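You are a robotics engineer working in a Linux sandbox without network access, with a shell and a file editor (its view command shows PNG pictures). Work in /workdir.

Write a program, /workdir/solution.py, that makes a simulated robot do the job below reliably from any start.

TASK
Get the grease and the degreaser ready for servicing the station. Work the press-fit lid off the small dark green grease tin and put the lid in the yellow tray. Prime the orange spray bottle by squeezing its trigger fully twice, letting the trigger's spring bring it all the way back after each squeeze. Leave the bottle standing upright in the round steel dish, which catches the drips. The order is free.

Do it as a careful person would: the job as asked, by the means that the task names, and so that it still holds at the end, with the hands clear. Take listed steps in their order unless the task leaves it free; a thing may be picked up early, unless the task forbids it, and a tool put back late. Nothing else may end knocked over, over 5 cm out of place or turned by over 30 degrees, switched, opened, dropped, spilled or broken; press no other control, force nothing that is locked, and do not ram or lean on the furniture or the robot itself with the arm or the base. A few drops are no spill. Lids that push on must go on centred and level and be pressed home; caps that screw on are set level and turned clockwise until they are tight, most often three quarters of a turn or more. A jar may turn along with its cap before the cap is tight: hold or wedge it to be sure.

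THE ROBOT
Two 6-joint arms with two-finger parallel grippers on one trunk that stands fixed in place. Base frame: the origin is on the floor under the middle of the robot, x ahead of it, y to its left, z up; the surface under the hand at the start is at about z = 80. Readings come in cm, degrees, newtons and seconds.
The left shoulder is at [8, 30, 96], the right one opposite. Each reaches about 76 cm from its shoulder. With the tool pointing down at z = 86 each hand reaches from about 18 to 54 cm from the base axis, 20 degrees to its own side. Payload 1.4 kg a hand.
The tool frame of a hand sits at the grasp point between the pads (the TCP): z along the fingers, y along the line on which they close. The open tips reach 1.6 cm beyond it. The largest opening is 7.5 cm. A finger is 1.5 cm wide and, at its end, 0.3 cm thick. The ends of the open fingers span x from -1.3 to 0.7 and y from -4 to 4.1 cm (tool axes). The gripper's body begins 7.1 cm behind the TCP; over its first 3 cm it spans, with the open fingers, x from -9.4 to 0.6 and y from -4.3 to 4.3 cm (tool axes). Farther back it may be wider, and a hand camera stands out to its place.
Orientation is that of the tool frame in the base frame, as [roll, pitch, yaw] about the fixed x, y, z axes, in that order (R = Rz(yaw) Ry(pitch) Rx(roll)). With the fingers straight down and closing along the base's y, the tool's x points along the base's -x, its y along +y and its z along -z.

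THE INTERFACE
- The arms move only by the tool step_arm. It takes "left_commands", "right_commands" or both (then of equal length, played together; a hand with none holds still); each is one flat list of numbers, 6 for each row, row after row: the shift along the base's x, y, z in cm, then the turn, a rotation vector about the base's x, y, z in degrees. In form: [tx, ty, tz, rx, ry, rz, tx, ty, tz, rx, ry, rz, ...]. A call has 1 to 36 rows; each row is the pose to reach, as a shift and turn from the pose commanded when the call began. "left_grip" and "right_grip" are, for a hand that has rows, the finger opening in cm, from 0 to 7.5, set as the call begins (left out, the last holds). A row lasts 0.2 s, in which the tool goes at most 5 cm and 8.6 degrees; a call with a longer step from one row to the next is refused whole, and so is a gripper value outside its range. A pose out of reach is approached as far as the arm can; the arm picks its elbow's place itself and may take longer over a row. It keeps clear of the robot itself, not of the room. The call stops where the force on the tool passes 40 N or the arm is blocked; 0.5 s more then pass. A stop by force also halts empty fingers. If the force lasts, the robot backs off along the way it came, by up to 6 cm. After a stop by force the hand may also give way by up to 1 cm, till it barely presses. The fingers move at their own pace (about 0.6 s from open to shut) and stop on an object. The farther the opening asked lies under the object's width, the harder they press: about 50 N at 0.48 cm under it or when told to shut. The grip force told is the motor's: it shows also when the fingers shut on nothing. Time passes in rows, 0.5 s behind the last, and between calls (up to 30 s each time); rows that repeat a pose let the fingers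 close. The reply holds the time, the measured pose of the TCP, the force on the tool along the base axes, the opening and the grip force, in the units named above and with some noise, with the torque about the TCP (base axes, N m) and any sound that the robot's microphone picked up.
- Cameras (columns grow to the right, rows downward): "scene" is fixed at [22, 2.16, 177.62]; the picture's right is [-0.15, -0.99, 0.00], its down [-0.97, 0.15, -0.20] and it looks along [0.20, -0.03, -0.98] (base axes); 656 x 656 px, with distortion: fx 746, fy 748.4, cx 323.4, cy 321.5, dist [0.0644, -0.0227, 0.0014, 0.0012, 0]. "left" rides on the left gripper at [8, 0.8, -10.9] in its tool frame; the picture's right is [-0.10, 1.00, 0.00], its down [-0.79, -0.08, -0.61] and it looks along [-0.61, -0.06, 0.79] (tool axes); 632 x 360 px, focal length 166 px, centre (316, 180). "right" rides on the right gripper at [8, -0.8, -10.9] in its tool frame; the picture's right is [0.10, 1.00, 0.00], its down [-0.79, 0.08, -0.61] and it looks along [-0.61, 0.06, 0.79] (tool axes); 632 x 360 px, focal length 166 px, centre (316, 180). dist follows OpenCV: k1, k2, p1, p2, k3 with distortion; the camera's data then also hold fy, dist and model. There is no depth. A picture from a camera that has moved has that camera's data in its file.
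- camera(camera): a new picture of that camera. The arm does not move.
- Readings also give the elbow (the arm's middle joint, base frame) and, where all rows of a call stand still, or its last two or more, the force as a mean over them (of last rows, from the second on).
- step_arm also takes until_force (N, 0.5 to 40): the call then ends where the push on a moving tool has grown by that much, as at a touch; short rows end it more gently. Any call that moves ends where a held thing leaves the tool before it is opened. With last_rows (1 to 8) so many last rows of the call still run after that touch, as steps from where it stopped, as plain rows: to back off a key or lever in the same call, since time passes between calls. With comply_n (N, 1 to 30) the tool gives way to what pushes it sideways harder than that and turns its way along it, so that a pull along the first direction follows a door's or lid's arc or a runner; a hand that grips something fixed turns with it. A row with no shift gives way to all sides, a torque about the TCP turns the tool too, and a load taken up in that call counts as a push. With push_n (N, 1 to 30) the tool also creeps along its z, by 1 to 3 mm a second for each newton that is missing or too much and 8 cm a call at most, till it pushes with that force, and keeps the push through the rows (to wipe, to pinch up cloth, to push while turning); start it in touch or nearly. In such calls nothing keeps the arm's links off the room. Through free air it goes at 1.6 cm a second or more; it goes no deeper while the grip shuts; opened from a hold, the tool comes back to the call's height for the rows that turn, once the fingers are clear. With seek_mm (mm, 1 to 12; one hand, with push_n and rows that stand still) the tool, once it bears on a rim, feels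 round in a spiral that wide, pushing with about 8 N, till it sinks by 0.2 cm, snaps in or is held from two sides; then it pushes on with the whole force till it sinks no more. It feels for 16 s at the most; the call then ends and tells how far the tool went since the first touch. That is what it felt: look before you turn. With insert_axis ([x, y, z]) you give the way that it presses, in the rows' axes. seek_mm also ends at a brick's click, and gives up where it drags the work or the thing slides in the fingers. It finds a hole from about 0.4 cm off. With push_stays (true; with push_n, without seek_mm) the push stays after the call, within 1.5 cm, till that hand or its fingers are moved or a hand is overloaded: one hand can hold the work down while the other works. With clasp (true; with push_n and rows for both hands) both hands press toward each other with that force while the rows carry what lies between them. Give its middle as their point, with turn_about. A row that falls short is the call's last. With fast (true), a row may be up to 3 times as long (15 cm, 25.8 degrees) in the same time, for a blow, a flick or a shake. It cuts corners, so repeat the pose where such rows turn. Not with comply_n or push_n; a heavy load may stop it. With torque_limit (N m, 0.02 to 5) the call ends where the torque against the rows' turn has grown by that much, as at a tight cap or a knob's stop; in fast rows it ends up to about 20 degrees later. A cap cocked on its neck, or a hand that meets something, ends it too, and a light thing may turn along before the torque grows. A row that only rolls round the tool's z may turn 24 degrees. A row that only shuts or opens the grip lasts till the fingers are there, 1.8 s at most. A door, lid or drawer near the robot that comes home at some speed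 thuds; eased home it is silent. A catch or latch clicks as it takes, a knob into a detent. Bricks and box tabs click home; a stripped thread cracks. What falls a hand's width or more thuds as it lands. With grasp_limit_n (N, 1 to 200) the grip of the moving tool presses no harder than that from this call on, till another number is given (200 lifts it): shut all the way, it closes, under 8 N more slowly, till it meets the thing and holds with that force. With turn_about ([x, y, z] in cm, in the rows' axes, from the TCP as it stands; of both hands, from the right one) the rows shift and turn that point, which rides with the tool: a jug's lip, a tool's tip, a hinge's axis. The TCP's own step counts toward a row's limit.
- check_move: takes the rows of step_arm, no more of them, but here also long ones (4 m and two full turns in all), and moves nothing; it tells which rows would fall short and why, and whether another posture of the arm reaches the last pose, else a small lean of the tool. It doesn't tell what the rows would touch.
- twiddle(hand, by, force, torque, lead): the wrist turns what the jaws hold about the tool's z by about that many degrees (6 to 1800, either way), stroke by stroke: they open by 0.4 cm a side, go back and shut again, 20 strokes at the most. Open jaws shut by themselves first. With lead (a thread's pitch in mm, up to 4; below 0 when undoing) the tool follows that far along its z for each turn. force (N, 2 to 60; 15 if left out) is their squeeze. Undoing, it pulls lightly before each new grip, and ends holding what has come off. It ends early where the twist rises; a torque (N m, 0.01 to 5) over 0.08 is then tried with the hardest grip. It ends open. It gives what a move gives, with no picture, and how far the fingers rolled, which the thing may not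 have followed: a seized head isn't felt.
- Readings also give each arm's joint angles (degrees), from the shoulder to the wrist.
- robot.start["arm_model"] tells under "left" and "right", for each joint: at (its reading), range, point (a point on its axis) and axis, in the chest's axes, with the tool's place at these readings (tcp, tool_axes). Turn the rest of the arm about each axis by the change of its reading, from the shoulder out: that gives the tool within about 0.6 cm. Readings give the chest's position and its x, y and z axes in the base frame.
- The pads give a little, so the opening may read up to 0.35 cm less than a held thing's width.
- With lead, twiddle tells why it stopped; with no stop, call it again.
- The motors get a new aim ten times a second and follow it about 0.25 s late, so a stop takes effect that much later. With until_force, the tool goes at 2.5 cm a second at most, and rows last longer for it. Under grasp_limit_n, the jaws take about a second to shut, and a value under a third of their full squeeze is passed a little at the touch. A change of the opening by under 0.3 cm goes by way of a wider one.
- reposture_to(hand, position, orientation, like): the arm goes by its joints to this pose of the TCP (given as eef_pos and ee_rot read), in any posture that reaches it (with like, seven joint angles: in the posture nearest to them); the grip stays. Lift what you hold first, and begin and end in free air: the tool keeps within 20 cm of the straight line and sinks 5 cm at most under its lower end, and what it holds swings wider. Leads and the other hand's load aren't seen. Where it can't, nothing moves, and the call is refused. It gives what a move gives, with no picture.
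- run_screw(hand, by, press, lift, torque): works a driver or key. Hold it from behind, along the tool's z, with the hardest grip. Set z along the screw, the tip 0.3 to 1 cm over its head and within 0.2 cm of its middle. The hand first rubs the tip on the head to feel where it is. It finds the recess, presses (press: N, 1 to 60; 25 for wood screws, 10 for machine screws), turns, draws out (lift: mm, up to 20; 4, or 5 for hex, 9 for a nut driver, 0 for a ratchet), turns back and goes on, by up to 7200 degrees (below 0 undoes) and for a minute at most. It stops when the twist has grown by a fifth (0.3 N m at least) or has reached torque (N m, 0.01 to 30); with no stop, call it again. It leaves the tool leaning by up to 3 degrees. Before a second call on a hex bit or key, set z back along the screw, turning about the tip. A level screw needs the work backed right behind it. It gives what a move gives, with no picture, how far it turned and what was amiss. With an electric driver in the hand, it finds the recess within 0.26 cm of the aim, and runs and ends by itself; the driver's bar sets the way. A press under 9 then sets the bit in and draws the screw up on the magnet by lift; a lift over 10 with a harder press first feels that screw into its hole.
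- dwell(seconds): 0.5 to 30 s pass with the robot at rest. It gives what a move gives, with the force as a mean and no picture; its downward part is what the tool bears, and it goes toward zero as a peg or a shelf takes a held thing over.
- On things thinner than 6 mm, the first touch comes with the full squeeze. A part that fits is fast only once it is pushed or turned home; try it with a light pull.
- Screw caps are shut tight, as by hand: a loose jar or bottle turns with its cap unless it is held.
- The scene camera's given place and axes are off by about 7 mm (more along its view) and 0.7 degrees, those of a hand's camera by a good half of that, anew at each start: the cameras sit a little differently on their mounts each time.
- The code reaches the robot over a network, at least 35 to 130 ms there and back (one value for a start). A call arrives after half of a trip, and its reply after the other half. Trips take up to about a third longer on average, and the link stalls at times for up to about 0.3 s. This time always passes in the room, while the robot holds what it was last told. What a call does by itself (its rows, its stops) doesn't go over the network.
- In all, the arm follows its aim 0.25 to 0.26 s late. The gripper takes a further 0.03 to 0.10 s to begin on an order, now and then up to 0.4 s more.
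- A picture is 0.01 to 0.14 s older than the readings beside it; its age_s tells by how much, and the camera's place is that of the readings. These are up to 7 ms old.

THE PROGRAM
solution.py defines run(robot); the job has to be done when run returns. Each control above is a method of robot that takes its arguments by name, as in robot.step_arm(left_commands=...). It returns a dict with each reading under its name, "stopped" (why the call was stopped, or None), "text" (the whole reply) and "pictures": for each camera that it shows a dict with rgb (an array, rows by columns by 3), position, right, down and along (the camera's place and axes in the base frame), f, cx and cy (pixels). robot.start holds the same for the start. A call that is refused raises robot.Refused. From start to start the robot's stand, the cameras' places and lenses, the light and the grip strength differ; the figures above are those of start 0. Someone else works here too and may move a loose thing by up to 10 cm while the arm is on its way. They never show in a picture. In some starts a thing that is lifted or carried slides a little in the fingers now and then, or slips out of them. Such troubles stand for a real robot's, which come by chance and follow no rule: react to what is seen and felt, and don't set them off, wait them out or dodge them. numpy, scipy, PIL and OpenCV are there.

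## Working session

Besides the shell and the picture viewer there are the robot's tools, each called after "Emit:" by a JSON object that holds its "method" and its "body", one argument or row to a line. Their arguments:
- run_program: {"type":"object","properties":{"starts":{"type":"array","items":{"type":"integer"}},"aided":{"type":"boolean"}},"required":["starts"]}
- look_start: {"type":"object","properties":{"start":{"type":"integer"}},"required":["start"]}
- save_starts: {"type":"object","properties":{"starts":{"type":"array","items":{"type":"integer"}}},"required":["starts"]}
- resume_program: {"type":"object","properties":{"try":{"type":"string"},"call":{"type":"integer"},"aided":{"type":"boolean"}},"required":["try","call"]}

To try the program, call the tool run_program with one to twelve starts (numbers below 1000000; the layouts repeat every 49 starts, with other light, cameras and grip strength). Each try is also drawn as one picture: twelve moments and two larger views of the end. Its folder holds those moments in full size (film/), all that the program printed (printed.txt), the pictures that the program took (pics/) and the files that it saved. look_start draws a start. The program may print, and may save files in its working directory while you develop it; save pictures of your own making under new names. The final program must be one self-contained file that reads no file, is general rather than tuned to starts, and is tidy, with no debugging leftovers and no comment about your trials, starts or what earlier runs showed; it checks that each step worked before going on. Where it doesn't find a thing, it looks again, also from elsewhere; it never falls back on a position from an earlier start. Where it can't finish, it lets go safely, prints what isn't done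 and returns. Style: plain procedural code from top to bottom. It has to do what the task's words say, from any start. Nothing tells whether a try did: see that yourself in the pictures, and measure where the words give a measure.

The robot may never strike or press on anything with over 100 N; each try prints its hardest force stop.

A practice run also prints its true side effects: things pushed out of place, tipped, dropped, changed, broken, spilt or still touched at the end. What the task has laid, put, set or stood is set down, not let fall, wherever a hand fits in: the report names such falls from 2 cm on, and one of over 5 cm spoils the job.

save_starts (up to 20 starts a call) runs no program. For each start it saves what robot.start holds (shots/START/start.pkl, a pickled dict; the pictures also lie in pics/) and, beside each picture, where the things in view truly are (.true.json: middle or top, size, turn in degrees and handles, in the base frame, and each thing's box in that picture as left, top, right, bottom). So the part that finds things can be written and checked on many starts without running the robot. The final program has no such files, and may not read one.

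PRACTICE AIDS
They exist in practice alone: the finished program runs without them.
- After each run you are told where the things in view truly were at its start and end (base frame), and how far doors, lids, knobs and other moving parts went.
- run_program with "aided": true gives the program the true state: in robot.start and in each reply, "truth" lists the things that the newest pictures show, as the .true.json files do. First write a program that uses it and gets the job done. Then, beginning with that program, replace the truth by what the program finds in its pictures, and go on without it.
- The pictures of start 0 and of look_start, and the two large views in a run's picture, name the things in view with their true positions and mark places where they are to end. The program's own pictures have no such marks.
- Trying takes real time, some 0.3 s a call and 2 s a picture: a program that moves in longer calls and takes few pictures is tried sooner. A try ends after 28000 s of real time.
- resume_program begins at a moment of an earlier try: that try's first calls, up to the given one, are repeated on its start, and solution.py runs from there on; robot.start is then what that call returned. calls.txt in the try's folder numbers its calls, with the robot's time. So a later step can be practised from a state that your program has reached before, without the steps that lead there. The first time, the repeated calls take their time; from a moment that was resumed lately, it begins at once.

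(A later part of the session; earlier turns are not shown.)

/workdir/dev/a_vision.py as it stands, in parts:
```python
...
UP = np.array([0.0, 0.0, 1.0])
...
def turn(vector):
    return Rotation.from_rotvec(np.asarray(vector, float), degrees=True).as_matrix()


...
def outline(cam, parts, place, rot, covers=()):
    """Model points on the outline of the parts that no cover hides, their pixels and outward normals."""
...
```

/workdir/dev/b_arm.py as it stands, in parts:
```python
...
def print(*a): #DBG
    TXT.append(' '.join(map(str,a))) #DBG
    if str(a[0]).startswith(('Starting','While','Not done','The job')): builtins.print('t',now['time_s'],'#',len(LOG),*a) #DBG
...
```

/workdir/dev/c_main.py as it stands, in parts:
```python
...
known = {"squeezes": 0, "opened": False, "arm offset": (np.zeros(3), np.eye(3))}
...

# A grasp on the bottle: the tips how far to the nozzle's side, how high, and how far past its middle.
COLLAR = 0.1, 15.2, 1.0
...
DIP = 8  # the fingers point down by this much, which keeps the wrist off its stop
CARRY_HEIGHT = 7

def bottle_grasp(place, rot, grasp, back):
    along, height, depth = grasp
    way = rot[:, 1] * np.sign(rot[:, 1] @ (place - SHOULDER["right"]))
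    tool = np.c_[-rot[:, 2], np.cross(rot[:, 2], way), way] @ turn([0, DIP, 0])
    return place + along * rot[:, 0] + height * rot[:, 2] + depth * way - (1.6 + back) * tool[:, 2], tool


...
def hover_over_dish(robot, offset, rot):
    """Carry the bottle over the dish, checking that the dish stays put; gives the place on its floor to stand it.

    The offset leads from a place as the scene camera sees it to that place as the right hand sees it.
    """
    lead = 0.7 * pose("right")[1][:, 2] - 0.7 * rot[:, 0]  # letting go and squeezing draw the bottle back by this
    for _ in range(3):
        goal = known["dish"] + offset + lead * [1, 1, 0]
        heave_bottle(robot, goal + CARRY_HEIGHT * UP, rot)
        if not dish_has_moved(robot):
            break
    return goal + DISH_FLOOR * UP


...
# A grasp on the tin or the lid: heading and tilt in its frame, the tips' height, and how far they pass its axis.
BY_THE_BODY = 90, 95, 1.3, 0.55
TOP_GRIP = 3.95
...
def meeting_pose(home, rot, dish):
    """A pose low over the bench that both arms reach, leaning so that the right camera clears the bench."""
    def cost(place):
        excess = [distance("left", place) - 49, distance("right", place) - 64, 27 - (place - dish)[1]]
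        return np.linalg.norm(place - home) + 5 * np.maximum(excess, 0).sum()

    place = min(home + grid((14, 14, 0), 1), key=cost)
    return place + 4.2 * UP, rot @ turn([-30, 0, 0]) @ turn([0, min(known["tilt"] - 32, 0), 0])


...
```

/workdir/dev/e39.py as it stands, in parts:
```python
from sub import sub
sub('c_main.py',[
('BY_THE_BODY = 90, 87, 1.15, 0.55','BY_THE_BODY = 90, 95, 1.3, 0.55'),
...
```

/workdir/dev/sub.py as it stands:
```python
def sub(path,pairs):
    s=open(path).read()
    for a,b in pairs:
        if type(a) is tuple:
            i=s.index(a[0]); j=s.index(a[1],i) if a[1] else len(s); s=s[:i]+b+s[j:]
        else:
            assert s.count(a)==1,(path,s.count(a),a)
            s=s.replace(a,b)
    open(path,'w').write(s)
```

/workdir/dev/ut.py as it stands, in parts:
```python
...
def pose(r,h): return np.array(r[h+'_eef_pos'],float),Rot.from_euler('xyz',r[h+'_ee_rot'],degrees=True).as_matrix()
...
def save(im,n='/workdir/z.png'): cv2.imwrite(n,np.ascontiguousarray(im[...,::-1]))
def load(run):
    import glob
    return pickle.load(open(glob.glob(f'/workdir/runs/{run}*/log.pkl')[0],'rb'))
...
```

```bash
cd /workdir/dev; python3 - <<'E'
from ut import *
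exec(open('a_vision.py').read())
t=[]
for run,ids in (('039_start26',(31,32,33,34)),('039_start11',(29,30,31,33))):
    L=load(run)
    for i in ids:
        n,c,r,rgb=L[i]; c=dict(c,rgb=rgb); s=1.9; A=np.array([[s,0,190-s*316],[0,s,230-s*190]])
        im=cv2.warpAffine((255*(rgb/255)**.6).astype('u1'),A,(380,420),flags=cv2.INTER_CUBIC)
        for p in outline(c,*c['fit'])[1][::2]@A[:,:2].T+A[:,2]: cv2.circle(im,tuple(int(round(v)) for v in p),1,(0,0,255),-1)
        t.append(im); P,T=pose(r,'right'); print(i,'tool heading %.0f'%np.degrees(np.arctan2(T[1,2],T[0,2])),'dip %.1f'%np.degrees(-T[2,2]))
save(np.vstack([np.hstack(t[:4]),np.hstack(t[4:])]))
E
grep -B12 -A8 "see#32" /workdir/runs/039_start26/dbg.txt | grep -E "^mv|see" | cut -c1-130
```

```text
31 tool heading 8 dip 10.5
32 tool heading 8 dip 10.8
33 tool heading 8 dip 10.5
34 tool heading 8 dip 10.6
29 tool heading 17 dip 7.1
30 tool heading 17 dip 7.1
31 tool heading 18 dip 6.7
33 tool heading 18 dip 6.9
mv r 93.0 n 1 by [ 1.53 -0.43  0.09] [-0.   0.5  4. ] lag [ 0.4 -0.   0.  -0.2 -0.1  0.2] p [ 48.08 -24.26  96.83] q [8.4, -2.0, 1
mv r 93.8 n 1 by [ 0.01 -0.13 -0.36] [-0.   0.8 -0. ] lag [ 0.3 -0.   0.  -0.2  0.2  0.2] p [ 48.14 -24.36  96.45] q [8.3, -1.4, 1
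see#29 t 93.8 r bottle [ 50.79 -27.17  81.04] [2.46 5.01] 101 | 0.75 d 0.3 tip [ 1.99  1.4  15.27] w 7.43 [[50.5, -24.9, 92.6], -9
mv r 96.2 n 1 by [-0.04 -0.41  0.13] [-0.   0.3  0. ] lag [ 0.2 -0.   0.3 -0.2 -0.4  0.4] p [ 48.19 -24.81  96.28] q [7.4, -1.4, 1
mv r 97.0 n 1 by [-0.09  0.04  0.3 ] [ 0.  -0.5  0.3] lag [ 0.1 -0.   0.6 -0.3 -0.7  0.2] p [ 48.22 -24.75  96.35] q [7.2, -1.5, 1
mv r 97.8 n 1 by [-0.12 -0.02  0.23] [-0.1 -0.4 -0.2] lag [ 0.  -0.1  0.3 -0.2 -0.3 -0.2] p [ 48.16 -24.73  96.86] q [7.2, -2.2, 1
mv r 98.7 n 1 by [-0.06 -0.04 -0.28] [ 0.1  0.4 -0.4] lag [-0.  -0.   0.  -0.1  0.  -0.2] p [ 48.18 -24.81  96.83] q [7.3, -2.2, 1
see#30 t 98.7 r bottle [ 50.76 -27.1   81.05] [2.65 5.05] 102 | 0.75 d 0.1 tip [ 1.46  1.48 15.6 ] w 7.43 [[50.5, -24.9, 92.6], -9
mv r 101.5 n 2 by [ 1.17  0.32 -0.5 ] [0.1 0.4 0. ] lag [ 0.3  0.1  0.2  0.2 -0.2 -0.2] p [ 49.   -24.6   96.18] q [7.5, 0.7, 146.
mv r 102.3 n 1 by [0.35 0.11 0.15] [ 0.2 -0.3  0. ] lag [ 0.3  0.1  0.2  0.2 -0.3 -0.1] p [ 49.33 -24.52  96.31] q [7.6, 1.2, 146.
see#31 t 102.3 r bottle [ 50.68 -27.11  81.07] [3.   5.09] 103 | 0.74 d 0.1 tip [ 1.56  0.24 15.13] w 7.43 [[50.5, -24.9, 92.6], -
mv r 105.0 n 2 by [ 1.06  0.21 -0.17] [ 0.  -0.1  0. ] lag [ 0.3  0.1  0.3  0.2 -0.7 -0.2] p [ 50.39 -24.36  96.02] q [7.6, 3.9, 1
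see#32 t 105.0 r bottle [ 50.52 -27.26  81.21] [5.62 5.58] 105 | 0.69 d 0.3 tip [ 1.62 -0.41 14.81] w 7.43 [[50.8, -24.9, 92.7], -
mv r 107.2 n 1 by [ 0.49 -0.01  0.24] [ 0.  -0.4 -0.1] lag [ 0.4  0.1  0.5  0.2 -1.  -0.1] p [ 50.77 -24.33  96.09] q [7.6, 4.6, 1
mv r 108.0 n 1 by [ 0.11 -0.04  0.17] [-0.1 -0.3  0.1] lag [ 0.5  0.1  0.7  0.2 -1.2  0.1] p [ 50.84 -24.35  96.08] q [7.6, 4.7, 1
mv r 108.8 n 1 by [ 0.04 -0.02  0.18] [ 0.1 -0.2  0.2] lag [ 0.5  0.1  0.8  0.1 -1.4  0.2] p [ 50.86 -24.39  96.12] q [7.4, 4.7, 1
see#33 t 108.8 r bottle [ 50.9  -27.62  81.2 ] [3.92 5.69] 107 | 0.62 d 0.5 tip [ 1.75 -1.03 14.97] w 7.43 [[50.8, -25.0, 92.7], -
mv r 110.9 n 1 by [-0.08 -0.33  0.13] [-0.1 -0.1  0.1] lag [ 0.4 -0.   0.9 -0.  -1.5  0.2] p [ 50.89 -24.6   96.14] q [6.9, 4.7, 1
mv r 111.7 n 1 by [-0.11 -0.12  0.11] [-0.1 -0.1  0.1] lag [ 0.3 -0.   1.  -0.2 -1.7  0.3] p [ 50.91 -24.71  96.16] q [6.8, 4.7, 1
mv r 112.5 n 1 by [-0.13 -0.01  0.09] [-0.2 -0.2  0.1] lag [ 0.2 -0.1  1.1 -0.4 -1.8  0.1] p [ 50.86 -24.66  96.18] q [6.7, 4.6, 1
see#34 t 112.5 r bottle [ 51.   -27.89  81.25] [2.87 5.69] 115 | 0.58 d 0.3 tip [ 1.51 -1.43 14.96] w 7.43 [[50.7, -25.3, 92.6], -
```

View /workdir/z.png

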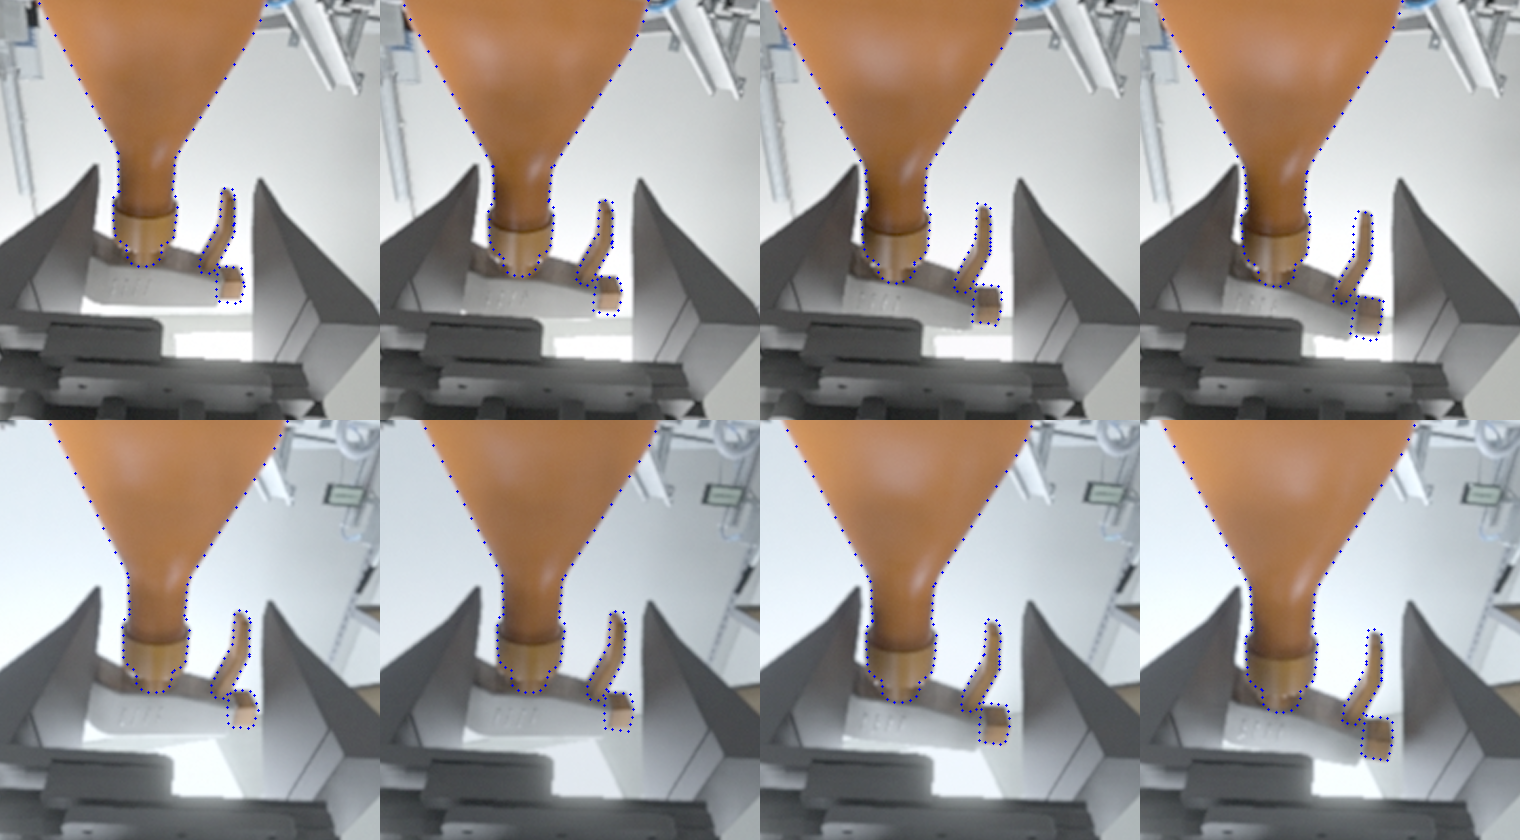

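```bash
cd /workdir/dev; cat > e40.py <<'E'
from sub import sub
sub('c_main.py',[
(('# A grasp on the bottle:','CARRY_HEIGHT = 7'),'''# A grasp on the bottle: the tips how far to the nozzle's side, how high and how far past its middle, and how far
# the fingers point down. Pointing down keeps the loaded wrist off its stop, but brings the blades near the head.
COLLAR = 0.1, 15.15, 0.95, 6
TRIGGER = 1.65, 15.1, 0.85, 0
'''),
('    along, height, depth = grasp\n    way','    along, height, depth, dip = grasp\n    way'),
('turn([0, DIP, 0])','turn([0, dip, 0])'),
('''    lead = 0.7 * pose("right")[1][:, 2] - 0.7 * rot[:, 0]  # letting go and squeezing draw the bottle back by this
    for _ in range(3):
        goal = known["dish"] + offset + lead * [1, 1, 0]
''','''    lead = -0.8 * rot[:, 0] * [1, 1, 0]  # squeezing draws the bottle back by this
    for _ in range(3):
        goal = known["dish"] + offset + lead
'''),
('BY_THE_BODY = 90, 95, 1.3, 0.55','BY_THE_BODY = 90, 96, 1.3, 0.5'),
('    return place + 4.2 * UP,','    return place + 4.5 * UP,'),
])
E
python3 e40.py; cat a_vision.py b_arm.py c_main.py > ../solution.py
```

```text
(no output)
```

Emit:
{"method": "run_program", "body": {
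  "starts": [100,101,102,103,104,105,106,107]
}}

```text
start 100: the program ran to its end; ended at 269 s after 236 calls; force stops 0; side effects: none; picture: runs/040_start100/film.png
truly, at the start (base frame, cm): grease tin middle [48.2, 4.0, 82.5], turned -90.0 degrees; degreaser bottle trigger middle [45.2, -6.1, 98.0], turned to -0.0 degrees (shut 0.0, open 20.0); degreaser bottle middle [45.2, -9.2, 91.2], turned -90.0 degrees; parts dish top [48.0, -26.0, 81.4], turned -90.0 degrees; steel parts dish middle [48.0, -26.0, 82.1], turned -90.0 degrees; reject tray middle [46.0, 18.0, 80.6], turned -90.0 degrees; grease tin lid middle [48.2, 4.0, 84.8], turned -90.0 degrees; wide-bore cylinder body middle [66.6, 30.5, 81.5], turned 82.0 degrees; wide-bore cylinder body middle [66.4, 35.4, 81.5], turned -136.0 degrees; spare end cap middle [66.5, 23.7, 80.7], turned -90.0 degrees; wide-bore cylinder body middle [66.5, 40.7, 81.5], turned 46.0 degrees; spare end cap middle [66.5, 18.7, 80.7], turned -90.0 degrees; wide-bore cylinder body middle [66.5, 45.3, 81.5], turned -99.0 degrees; narrow-bore cylinder body middle [71.6, 30.3, 81.5], turned -42.0 degrees; upper coils middle [71.5, 24.9, 81.7], slid to 0.0 (shut 0.0, open 0.8); coil spring middle [71.5, 24.9, 80.9], turned 153.0 degrees
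truly, at the end (base frame, cm): grease tin middle [48.2, 4.0, 82.5], turned -92.0 degrees; degreaser bottle trigger middle [47.1, -21.2, 99.4], turned to -0.0 degrees (shut 0.0, open 20.0); degreaser bottle middle [47.7, -24.2, 92.6], turned -79.0 degrees; parts dish top [48.0, -26.0, 81.4], turned -90.0 degrees; steel parts dish middle [48.0, -26.0, 82.1], turned -90.0 degrees; grease tin lid middle [46.1, 18.1, 80.8], turned -65.0 degrees; reject tray middle [46.1, 18.1, 80.6], turned -90.0 degrees; wide-bore cylinder body middle [66.4, 35.4, 81.5], turned -136.0 degrees; wide-bore cylinder body middle [66.6, 30.5, 81.5], turned 82.0 degrees; wide-bore cylinder body middle [66.5, 40.7, 81.5], turned 46.0 degrees; spare end cap middle [66.5, 23.7, 80.7], turned -90.0 degrees; spare end cap middle [66.5, 18.7, 80.7], turned -90.0 degrees; narrow-bore cylinder body middle [71.5, 35.6, 81.5], turned 164.0 degrees; narrow-bore cylinder body middle [71.6, 30.3, 81.5], turned -42.0 degrees
truly, parts that move: degreaser bottle trigger turns from 0 (shut) to 20 (open) degrees: -0 at the start, -0 to 20 on the way, -0 at the end; upper coils slides from 0 (shut) to 8 (open) mm: 0 at the start, 0 to 0 on the way, 0 at the end; spring feeder slide slides from 0 (shut) to 66 (open) mm: 0 at the start, 0 to 0 on the way, 0 at the end
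t 265.0 # 74 The job is done.

start 101: the program ran to its end; ended at 284 s after 239 calls; force stops 0; side effects: none; picture: runs/040_start101/film.png
truly, at the start (base frame, cm): grease tin middle [58.2, 9.0, 82.5], turned -90.0 degrees; degreaser bottle trigger middle [55.2, -1.1, 98.0], turned to -0.0 degrees (shut 0.0, open 20.0); degreaser bottle middle [55.2, -4.2, 91.2], turned -90.0 degrees; parts dish top [58.0, -21.0, 81.4], turned -90.0 degrees; reject tray middle [56.0, 23.0, 80.6], turned -90.0 degrees; steel parts dish middle [58.0, -21.0, 82.1], turned -90.0 degrees; grease tin lid middle [58.2, 9.0, 84.8], turned -90.0 degrees; spare end cap middle [76.5, 28.7, 80.7], turned -90.0 degrees; wide-bore cylinder body middle [76.6, 35.5, 81.5], turned 82.0 degrees; spare end cap middle [76.5, 23.7, 80.7], turned -90.0 degrees; wide-bore cylinder body middle [76.4, 40.4, 81.5], turned -136.0 degrees; wide-bore cylinder body middle [76.5, 45.7, 81.5], turned 46.0 degrees; upper coils middle [81.5, 29.9, 81.7], slid to 0.0 (shut 0.0, open 0.8); upper coils middle [81.5, 27.5, 81.7], slid to 0.0 (shut 0.0, open 0.8); coil spring middle [81.5, 29.9, 80.9], turned 153.0 degrees; coil spring middle [81.5, 27.5, 80.9], turned -12.0 degrees
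truly, at the end (base frame, cm): grease tin middle [58.4, 9.1, 82.5], turned -93.0 degrees; degreaser bottle trigger middle [56.9, -17.9, 99.4], turned to -0.0 degrees (shut 0.0, open 20.0); degreaser bottle middle [57.5, -20.9, 92.6], turned -79.0 degrees; steel parts dish middle [58.0, -21.0, 82.1], turned -90.0 degrees; reject tray middle [56.1, 23.5, 80.6], turned -90.0 degrees; grease tin lid middle [56.8, 23.3, 80.8], turned -57.0 degrees
truly, parts that move: degreaser bottle trigger turns from 0 (shut) to 20 (open) degrees: -0 at the start, -0 to 20 on the way, -0 at the end; upper coils slides from 0 (shut) to 8 (open) mm: 0 at the start, 0 to 0 on the way, 0 at the end; spring feeder slide slides from 0 (shut) to 66 (open) mm: 0 at the start, 0 to 0 on the way, 0 at the end
t 279.5 # 75 The job is done.

start 102: the program ran to its end; ended at 290 s after 234 calls; force stops 0; side effects: none; picture: runs/040_start102/film.png
truly, at the start (base frame, cm): grease tin middle [53.2, 14.0, 82.5], turned -90.0 degrees; degreaser bottle trigger middle [50.2, 3.9, 98.0], turned to -0.0 degrees (shut 0.0, open 20.0); degreaser bottle middle [50.2, 0.8, 91.2], turned -90.0 degrees; parts dish top [53.0, -16.0, 81.4], turned -90.0 degrees; reject tray middle [51.0, 28.0, 80.6], turned -90.0 degrees; steel parts dish middle [53.0, -16.0, 82.1], turned -90.0 degrees; grease tin lid middle [53.2, 14.0, 84.8], turned -90.0 degrees; spare end cap middle [71.5, 28.7, 80.7], turned -90.0 degrees; spare end cap middle [71.5, 33.7, 80.7], turned -90.0 degrees; wide-bore cylinder body middle [71.6, 40.5, 81.5], turned 82.0 degrees; wide-bore cylinder body middle [71.4, 45.4, 81.5], turned -136.0 degrees; upper coils middle [76.2, 27.5, 81.7], slid to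 0.0 (shut 0.0, open 0.8); coil spring middle [76.2, 27.5, 80.9], turned 76.0 degrees; upper coils middle [76.5, 32.5, 81.7], slid to 0.0 (shut 0.0, open 0.8); upper coils middle [76.7, 30.0, 81.7], slid to 0.0 (shut 0.0, open 0.8); coil spring middle [76.5, 32.5, 80.9], turned -12.0 degrees
truly, at the end (base frame, cm): grease tin middle [53.3, 13.9, 82.5], turned -91.0 degrees; degreaser bottle trigger middle [53.7, -13.0, 99.4], turned to -0.0 degrees (shut 0.0, open 20.0); degreaser bottle middle [53.7, -16.0, 92.6], turned -90.0 degrees; grease tin lid middle [51.3, 27.9, 80.8], turned -60.0 degrees; reject tray middle [51.0, 27.4, 80.6], turned -90.0 degrees; steel parts dish middle [53.0, -16.0, 82.1], turned -90.0 degrees; spare end cap middle [71.5, 33.7, 80.7], turned -90.0 degrees; wide-bore cylinder body middle [71.6, 40.5, 81.5], turned 82.0 degrees; spare end cap middle [71.5, 28.7, 80.7], turned -90.0 degrees
truly, parts that move: degreaser bottle trigger turns from 0 (shut) to 20 (open) degrees: -0 at the start, -0 to 20 on the way, -0 at the end; upper coils slides from 0 (shut) to 8 (open) mm: 0 at the start, 0 to 0 on the way, 0 at the end; spring feeder slide slides from 0 (shut) to 66 (open) mm: 0 at the start, 0 to 0 on the way, 0 at the end
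t 285.1 # 76 The job is done.

start 103: the program ran to its end; ended at 293 s after 237 calls; force stops 0; side effects: none; picture: runs/040_start103/film.png
truly, at the start (base frame, cm): grease tin middle [53.2, 9.0, 82.5], turned -90.0 degrees; degreaser bottle trigger middle [50.2, -1.1, 98.0], turned to -0.0 degrees (shut 0.0, open 20.0); degreaser bottle middle [50.2, -4.2, 91.2], turned -90.0 degrees; parts dish top [53.0, -21.0, 81.4], turned -90.0 degrees; reject tray middle [51.0, 23.0, 80.6], turned -90.0 degrees; steel parts dish middle [53.0, -21.0, 82.1], turned -90.0 degrees; grease tin lid middle [53.2, 9.0, 84.8], turned -90.0 degrees; spare end cap middle [71.5, 28.7, 80.7], turned -90.0 degrees; wide-bore cylinder body middle [71.6, 35.5, 81.5], turned 82.0 degrees; spare end cap middle [71.5, 23.7, 80.7], turned -90.0 degrees; wide-bore cylinder body middle [71.4, 40.4, 81.5], turned -136.0 degrees; wide-bore cylinder body middle [71.5, 45.7, 81.5], turned 46.0 degrees; upper coils middle [76.5, 29.9, 81.7], slid to 0.0 (shut 0.0, open 0.8); upper coils middle [76.5, 27.5, 81.7], slid to 0.0 (shut 0.0, open 0.8); coil spring middle [76.5, 29.9, 80.9], turned 153.0 degrees; coil spring middle [76.5, 27.5, 80.9], turned -12.0 degrees
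truly, at the end (base frame, cm): grease tin middle [53.3, 9.1, 82.5], turned -92.0 degrees; degreaser bottle trigger middle [53.5, -17.6, 99.4], turned to -0.0 degrees (shut 0.0, open 20.0); degreaser bottle middle [53.3, -20.6, 92.6], turned -94.0 degrees; grease tin lid middle [51.1, 22.6, 80.8], turned -64.0 degrees; reject tray middle [50.9, 22.4, 80.6], turned -90.0 degrees; steel parts dish middle [53.0, -21.0, 82.1], turned -90.0 degrees; wide-bore cylinder body middle [71.6, 35.5, 81.5], turned 82.0 degrees; wide-bore cylinder body middle [71.4, 40.4, 81.5], turned -136.0 degrees; spare end cap middle [71.5, 28.7, 80.7], turned -90.0 degrees
truly, parts that move: degreaser bottle trigger turns from 0 (shut) to 20 (open) degrees: -0 at the start, -0 to 20 on the way, -0 at the end; upper coils slides from 0 (shut) to 8 (open) mm: 0 at the start, 0 to 0 on the way, 0 at the end; spring feeder slide slides from 0 (shut) to 66 (open) mm: 0 at the start, 0 to 0 on the way, 0 at the end
t 287.6 # 76 The job is done.

start 104: the program ran to its end; ended at 274 s after 232 calls; force stops 0; side effects: none; picture: runs/040_start104/film.png
truly, at the start (base frame, cm): grease tin middle [48.2, 9.0, 82.5], turned -90.0 degrees; degreaser bottle trigger middle [45.2, -1.1, 98.0], turned to -0.0 degrees (shut 0.0, open 20.0); degreaser bottle middle [45.2, -4.2, 91.2], turned -90.0 degrees; parts dish top [48.0, -21.0, 81.4], turned -90.0 degrees; reject tray middle [46.0, 23.0, 80.6], turned -90.0 degrees; steel parts dish middle [48.0, -21.0, 82.1], turned -90.0 degrees; grease tin lid middle [48.2, 9.0, 84.8], turned -90.0 degrees; spare end cap middle [66.5, 28.7, 80.7], turned -90.0 degrees; wide-bore cylinder body middle [66.6, 35.5, 81.5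], turned 82.0 degrees; spare end cap middle [66.5, 23.7, 80.7], turned -90.0 degrees; wide-bore cylinder body middle [66.4, 40.4, 81.5], turned -136.0 degrees; wide-bore cylinder body middle [66.5, 45.7, 81.5], turned 46.0 degrees; upper coils middle [71.5, 29.9, 81.7], slid to 0.0 (shut 0.0, open 0.8); upper coils middle [71.5, 27.5, 81.7], slid to 0.0 (shut 0.0, open 0.8); coil spring middle [71.5, 29.9, 80.9], turned 153.0 degrees; coil spring middle [71.5, 27.5, 80.9], turned -12.0 degrees
truly, at the end (base frame, cm): grease tin middle [48.6, 9.1, 82.5], turned -91.0 degrees; degreaser bottle trigger middle [47.7, -17.4, 99.4], turned to -0.0 degrees (shut 0.0, open 20.0); degreaser bottle middle [48.0, -20.5, 92.6], turned -85.0 degrees; grease tin lid middle [46.1, 22.5, 80.8], turned -63.0 degrees; reject tray middle [46.0, 22.5, 80.6], turned -90.0 degrees; steel parts dish middle [48.0, -21.0, 82.1], turned -90.0 degrees; wide-bore cylinder body middle [66.6, 35.5, 81.5], turned 82.0 degrees; wide-bore cylinder body middle [66.4, 40.4, 81.5], turned -136.0 degrees; spare end cap middle [66.5, 28.7, 80.7], turned -90.0 degrees; spare end cap middle [66.5, 23.7, 80.7], turned -90.0 degrees; wide-bore cylinder body middle [66.5, 45.7, 81.5], turned 46.0 degrees; wide-bore cylinder body middle [66.5, 50.3, 81.5], turned -99.0 degrees; narrow-bore cylinder body middle [71.6, 35.3, 81.5], turned -42.0 degrees; upper coils middle [71.5, 29.9, 81.7], slid to 0.0 (shut 0.0, open 0.8); upper coils middle [71.5, 27.5, 81.7], slid to 0.0 (shut 0.0, open 0.8); coil spring middle [71.5, 29.9, 80.9], turned 153.0 degrees
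truly, parts that move: degreaser bottle trigger turns from 0 (shut) to 20 (open) degrees: -0 at the start, -0 to 20 on the way, -0 at the end; upper coils slides from 0 (shut) to 8 (open) mm: 0 at the start, 0 to 0 on the way, 0 at the end; spring feeder slide slides from 0 (shut) to 66 (open) mm: 0 at the start, 0 to 0 on the way, 0 at the end
t 268.2 # 73 The job is done.

start 105: the program ran to its end; ended at 268 s after 227 calls; force stops 0; side effects: none; picture: runs/040_start105/film.png
truly, at the start (base frame, cm): grease tin middle [53.2, 4.0, 82.5], turned -90.0 degrees; degreaser bottle trigger middle [50.2, -6.1, 98.0], turned to -0.0 degrees (shut 0.0, open 20.0); degreaser bottle middle [50.2, -9.2, 91.2], turned -90.0 degrees; parts dish top [53.0, -26.0, 81.4], turned -90.0 degrees; steel parts dish middle [53.0, -26.0, 82.1], turned -90.0 degrees; reject tray middle [51.0, 18.0, 80.6], turned -90.0 degrees; grease tin lid middle [53.2, 4.0, 84.8], turned -90.0 degrees; wide-bore cylinder body middle [71.6, 30.5, 81.5], turned 82.0 degrees; wide-bore cylinder body middle [71.4, 35.4, 81.5], turned -136.0 degrees; spare end cap middle [71.5, 23.7, 80.7], turned -90.0 degrees; wide-bore cylinder body middle [71.5, 40.7, 81.5], turned 46.0 degrees; spare end cap middle [71.5, 18.7, 80.7], turned -90.0 degrees; wide-bore cylinder body middle [71.5, 45.3, 81.5], turned -99.0 degrees; narrow-bore cylinder body middle [76.6, 30.3, 81.5], turned -42.0 degrees; upper coils middle [76.5, 24.9, 81.7], slid to 0.0 (shut 0.0, open 0.8); narrow-bore cylinder body middle [76.5, 35.6, 81.5], turned 164.0 degrees
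truly, at the end (base frame, cm): grease tin middle [53.2, 3.9, 82.5], turned -92.0 degrees; degreaser bottle trigger middle [54.1, -22.4, 99.4], turned to -0.0 degrees (shut 0.0, open 20.0); degreaser bottle middle [53.8, -25.4, 92.6], turned -95.0 degrees; parts dish top [53.0, -26.0, 81.4], turned -90.0 degrees; steel parts dish middle [53.0, -26.0, 82.1], turned -90.0 degrees; grease tin lid middle [50.9, 18.4, 80.8], turned -63.0 degrees; reject tray middle [51.2, 18.5, 80.6], turned -90.0 degrees; wide-bore cylinder body middle [71.4, 35.4, 81.5], turned -136.0 degrees; wide-bore cylinder body middle [71.6, 30.5, 81.5], turned 82.0 degrees; wide-bore cylinder body middle [71.5, 40.7, 81.5], turned 46.0 degrees
truly, parts that move: degreaser bottle trigger turns from 0 (shut) to 20 (open) degrees: -0 at the start, -0 to 20 on the way, -0 at the end; upper coils slides from 0 (shut) to 8 (open) mm: 0 at the start, 0 to 0 on the way, 0 at the end; spring feeder slide slides from 0 (shut) to 66 (open) mm: 0 at the start, 0 to 0 on the way, 0 at the end
t 263.7 # 73 The job is done.

start 106: the program ran to its end; ended at 260 s after 173 calls; force stops 0; side effects: cleaner tipped; parts dish was pushed out of place; cleaner was dropped, not set down; picture: runs/040_start106/film.png
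truly, at the start (base frame, cm): grease tin middle [48.2, 4.0, 82.5], turned -90.0 degrees; degreaser bottle trigger middle [45.2, -6.1, 98.0], turned to -0.0 degrees (shut 0.0, open 20.0); degreaser bottle middle [45.2, -9.2, 91.2], turned -90.0 degrees; parts dish top [48.0, -26.0, 81.4], turned -90.0 degrees; steel parts dish middle [48.0, -26.0, 82.1], turned -90.0 degrees; reject tray middle [46.0, 18.0, 80.6], turned -90.0 degrees; wide-bore cylinder body middle [66.6, 30.5, 81.5], turned 82.0 degrees; grease tin lid middle [48.2, 4.0, 84.8], turned -90.0 degrees; wide-bore cylinder body middle [66.4, 35.4, 81.5], turned -136.0 degrees; spare end cap middle [66.5, 23.7, 80.7], turned -90.0 degrees; wide-bore cylinder body middle [66.5, 40.7, 81.5], turned 46.0 degrees; spare end cap middle [66.5, 18.7, 80.7], turned -90.0 degrees; wide-bore cylinder body middle [66.5, 45.3, 81.5], turned -99.0 degrees; upper coils middle [71.5, 24.9, 81.7], slid to 0.0 (shut 0.0, open 0.8); coil spring middle [71.5, 24.9, 80.9], turned 153.0 degrees; upper coils middle [71.5, 22.5, 81.7], slid to 0.0 (shut 0.0, open 0.8)
truly, at the end (base frame, cm): grease tin middle [48.2, 4.0, 82.5], turned -90.0 degrees; degreaser bottle trigger middle [68.0, -24.0, 82.5], turned to -0.0 degrees (shut 0.0, open 20.0); degreaser bottle middle [61.6, -27.5, 83.6], turned -86.0 degrees; parts dish top [48.9, -25.2, 83.3], turned -103.0 degrees; steel parts dish middle [49.2, -25.3, 83.9], turned -103.0 degrees; reject tray middle [46.0, 18.0, 80.6], turned -90.0 degrees; grease tin lid middle [48.2, 4.0, 84.8], turned -90.0 degrees; wide-bore cylinder body middle [66.4, 35.4, 81.5], turned -136.0 degrees; wide-bore cylinder body middle [66.6, 30.5, 81.5], turned 82.0 degrees; wide-bore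 cylinder body middle [66.5, 40.7, 81.5], turned 46.0 degrees; spare end cap middle [66.5, 23.7, 80.7], turned -90.0 degrees; wide-bore cylinder body middle [66.5, 45.3, 81.5], turned -99.0 degrees; spare end cap middle [66.5, 18.7, 80.7], turned -90.0 degrees; narrow-bore cylinder body middle [71.5, 35.6, 81.5], turned 164.0 degrees; narrow-bore cylinder body middle [71.6, 30.3, 81.5], turned -42.0 degrees; narrow-bore cylinder body middle [71.7, 40.5, 81.5], turned -116.0 degrees
truly, parts that move: degreaser bottle trigger turns from 0 (shut) to 20 (open) degrees: -0 at the start, -0 to -0 on the way, -0 at the end; upper coils slides from 0 (shut) to 8 (open) mm: 0 at the start, 0 to 0 on the way, 0 at the end; spring feeder slide slides from 0 (shut) to 66 (open) mm: 0 at the start, 0 to 0 on the way, 0 at the end
t 110.0 # 33 Starting a step anew: the bottle was not found
t 128.2 # 39 Starting a step anew: the bottle was not found
t 145.3 # 45 Starting a step anew: the bottle was not found
t 162.2 # 51 Starting a step anew: the bottle was not found
t 179.6 # 57 Starting a step anew: the bottle was not found
t 197.6 # 63 Starting a step anew: the bottle was not found
t 217.6 # 69 Starting a step anew: the bottle was not found
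t 239.3 # 75 Starting a step anew: the bottle was not found
t 260.0 # 81 Starting a step anew: the bottle was not found
t 260.0 # 82 Not done: stand the bottle in the dish; squeeze the trigger twice; take the lid off the tin; put the lid in the tray; leave the tin standing in its place

start 107: the program ran to its end; ended at 288 s after 238 calls; force stops 0; side effects: none; picture: runs/040_start107/film.png
truly, at the start (base frame, cm): grease tin middle [58.2, 9.0, 82.5], turned -90.0 degrees; degreaser bottle trigger middle [55.2, -1.1, 98.0], turned to -0.0 degrees (shut 0.0, open 20.0); degreaser bottle middle [55.2, -4.2, 91.2], turned -90.0 degrees; parts dish top [58.0, -21.0, 81.4], turned -90.0 degrees; reject tray middle [56.0, 23.0, 80.6], turned -90.0 degrees; steel parts dish middle [58.0, -21.0, 82.1], turned -90.0 degrees; grease tin lid middle [58.2, 9.0, 84.8], turned -90.0 degrees; spare end cap middle [76.5, 28.7, 80.7], turned -90.0 degrees; wide-bore cylinder body middle [76.6, 35.5, 81.5], turned 82.0 degrees; spare end cap middle [76.5, 23.7, 80.7], turned -90.0 degrees; wide-bore cylinder body middle [76.4, 40.4, 81.5], turned -136.0 degrees; wide-bore cylinder body middle [76.5, 45.7, 81.5], turned 46.0 degrees; upper coils middle [81.5, 29.9, 81.7], slid to 0.0 (shut 0.0, open 0.8); upper coils middle [81.5, 27.5, 81.7], slid to 0.0 (shut 0.0, open 0.8); coil spring middle [81.5, 29.9, 80.9], turned 153.0 degrees; wide-bore cylinder body middle [76.5, 50.3, 81.5], turned -99.0 degrees
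truly, at the end (base frame, cm): grease tin middle [58.1, 9.1, 82.5], turned -91.0 degrees; degreaser bottle trigger middle [58.1, -17.8, 99.4], turned to -0.0 degrees (shut 0.0, open 20.0); degreaser bottle middle [57.9, -20.9, 92.6], turned -94.0 degrees; grease tin lid middle [56.0, 22.9, 80.8], turned -65.0 degrees; reject tray middle [56.0, 23.0, 80.6], turned -90.0 degrees; steel parts dish middle [58.0, -21.0, 82.1], turned -90.0 degrees
truly, parts that move: degreaser bottle trigger turns from 0 (shut) to 20 (open) degrees: -0 at the start, -0 to 20 on the way, -0 at the end; upper coils slides from 0 (shut) to 8 (open) mm: 0 at the start, 0 to 0 on the way, 0 at the end; spring feeder slide slides from 0 (shut) to 66 (open) mm: 0 at the start, 0 to 0 on the way, 0 at the end
t 283.0 # 75 The job is done.
```

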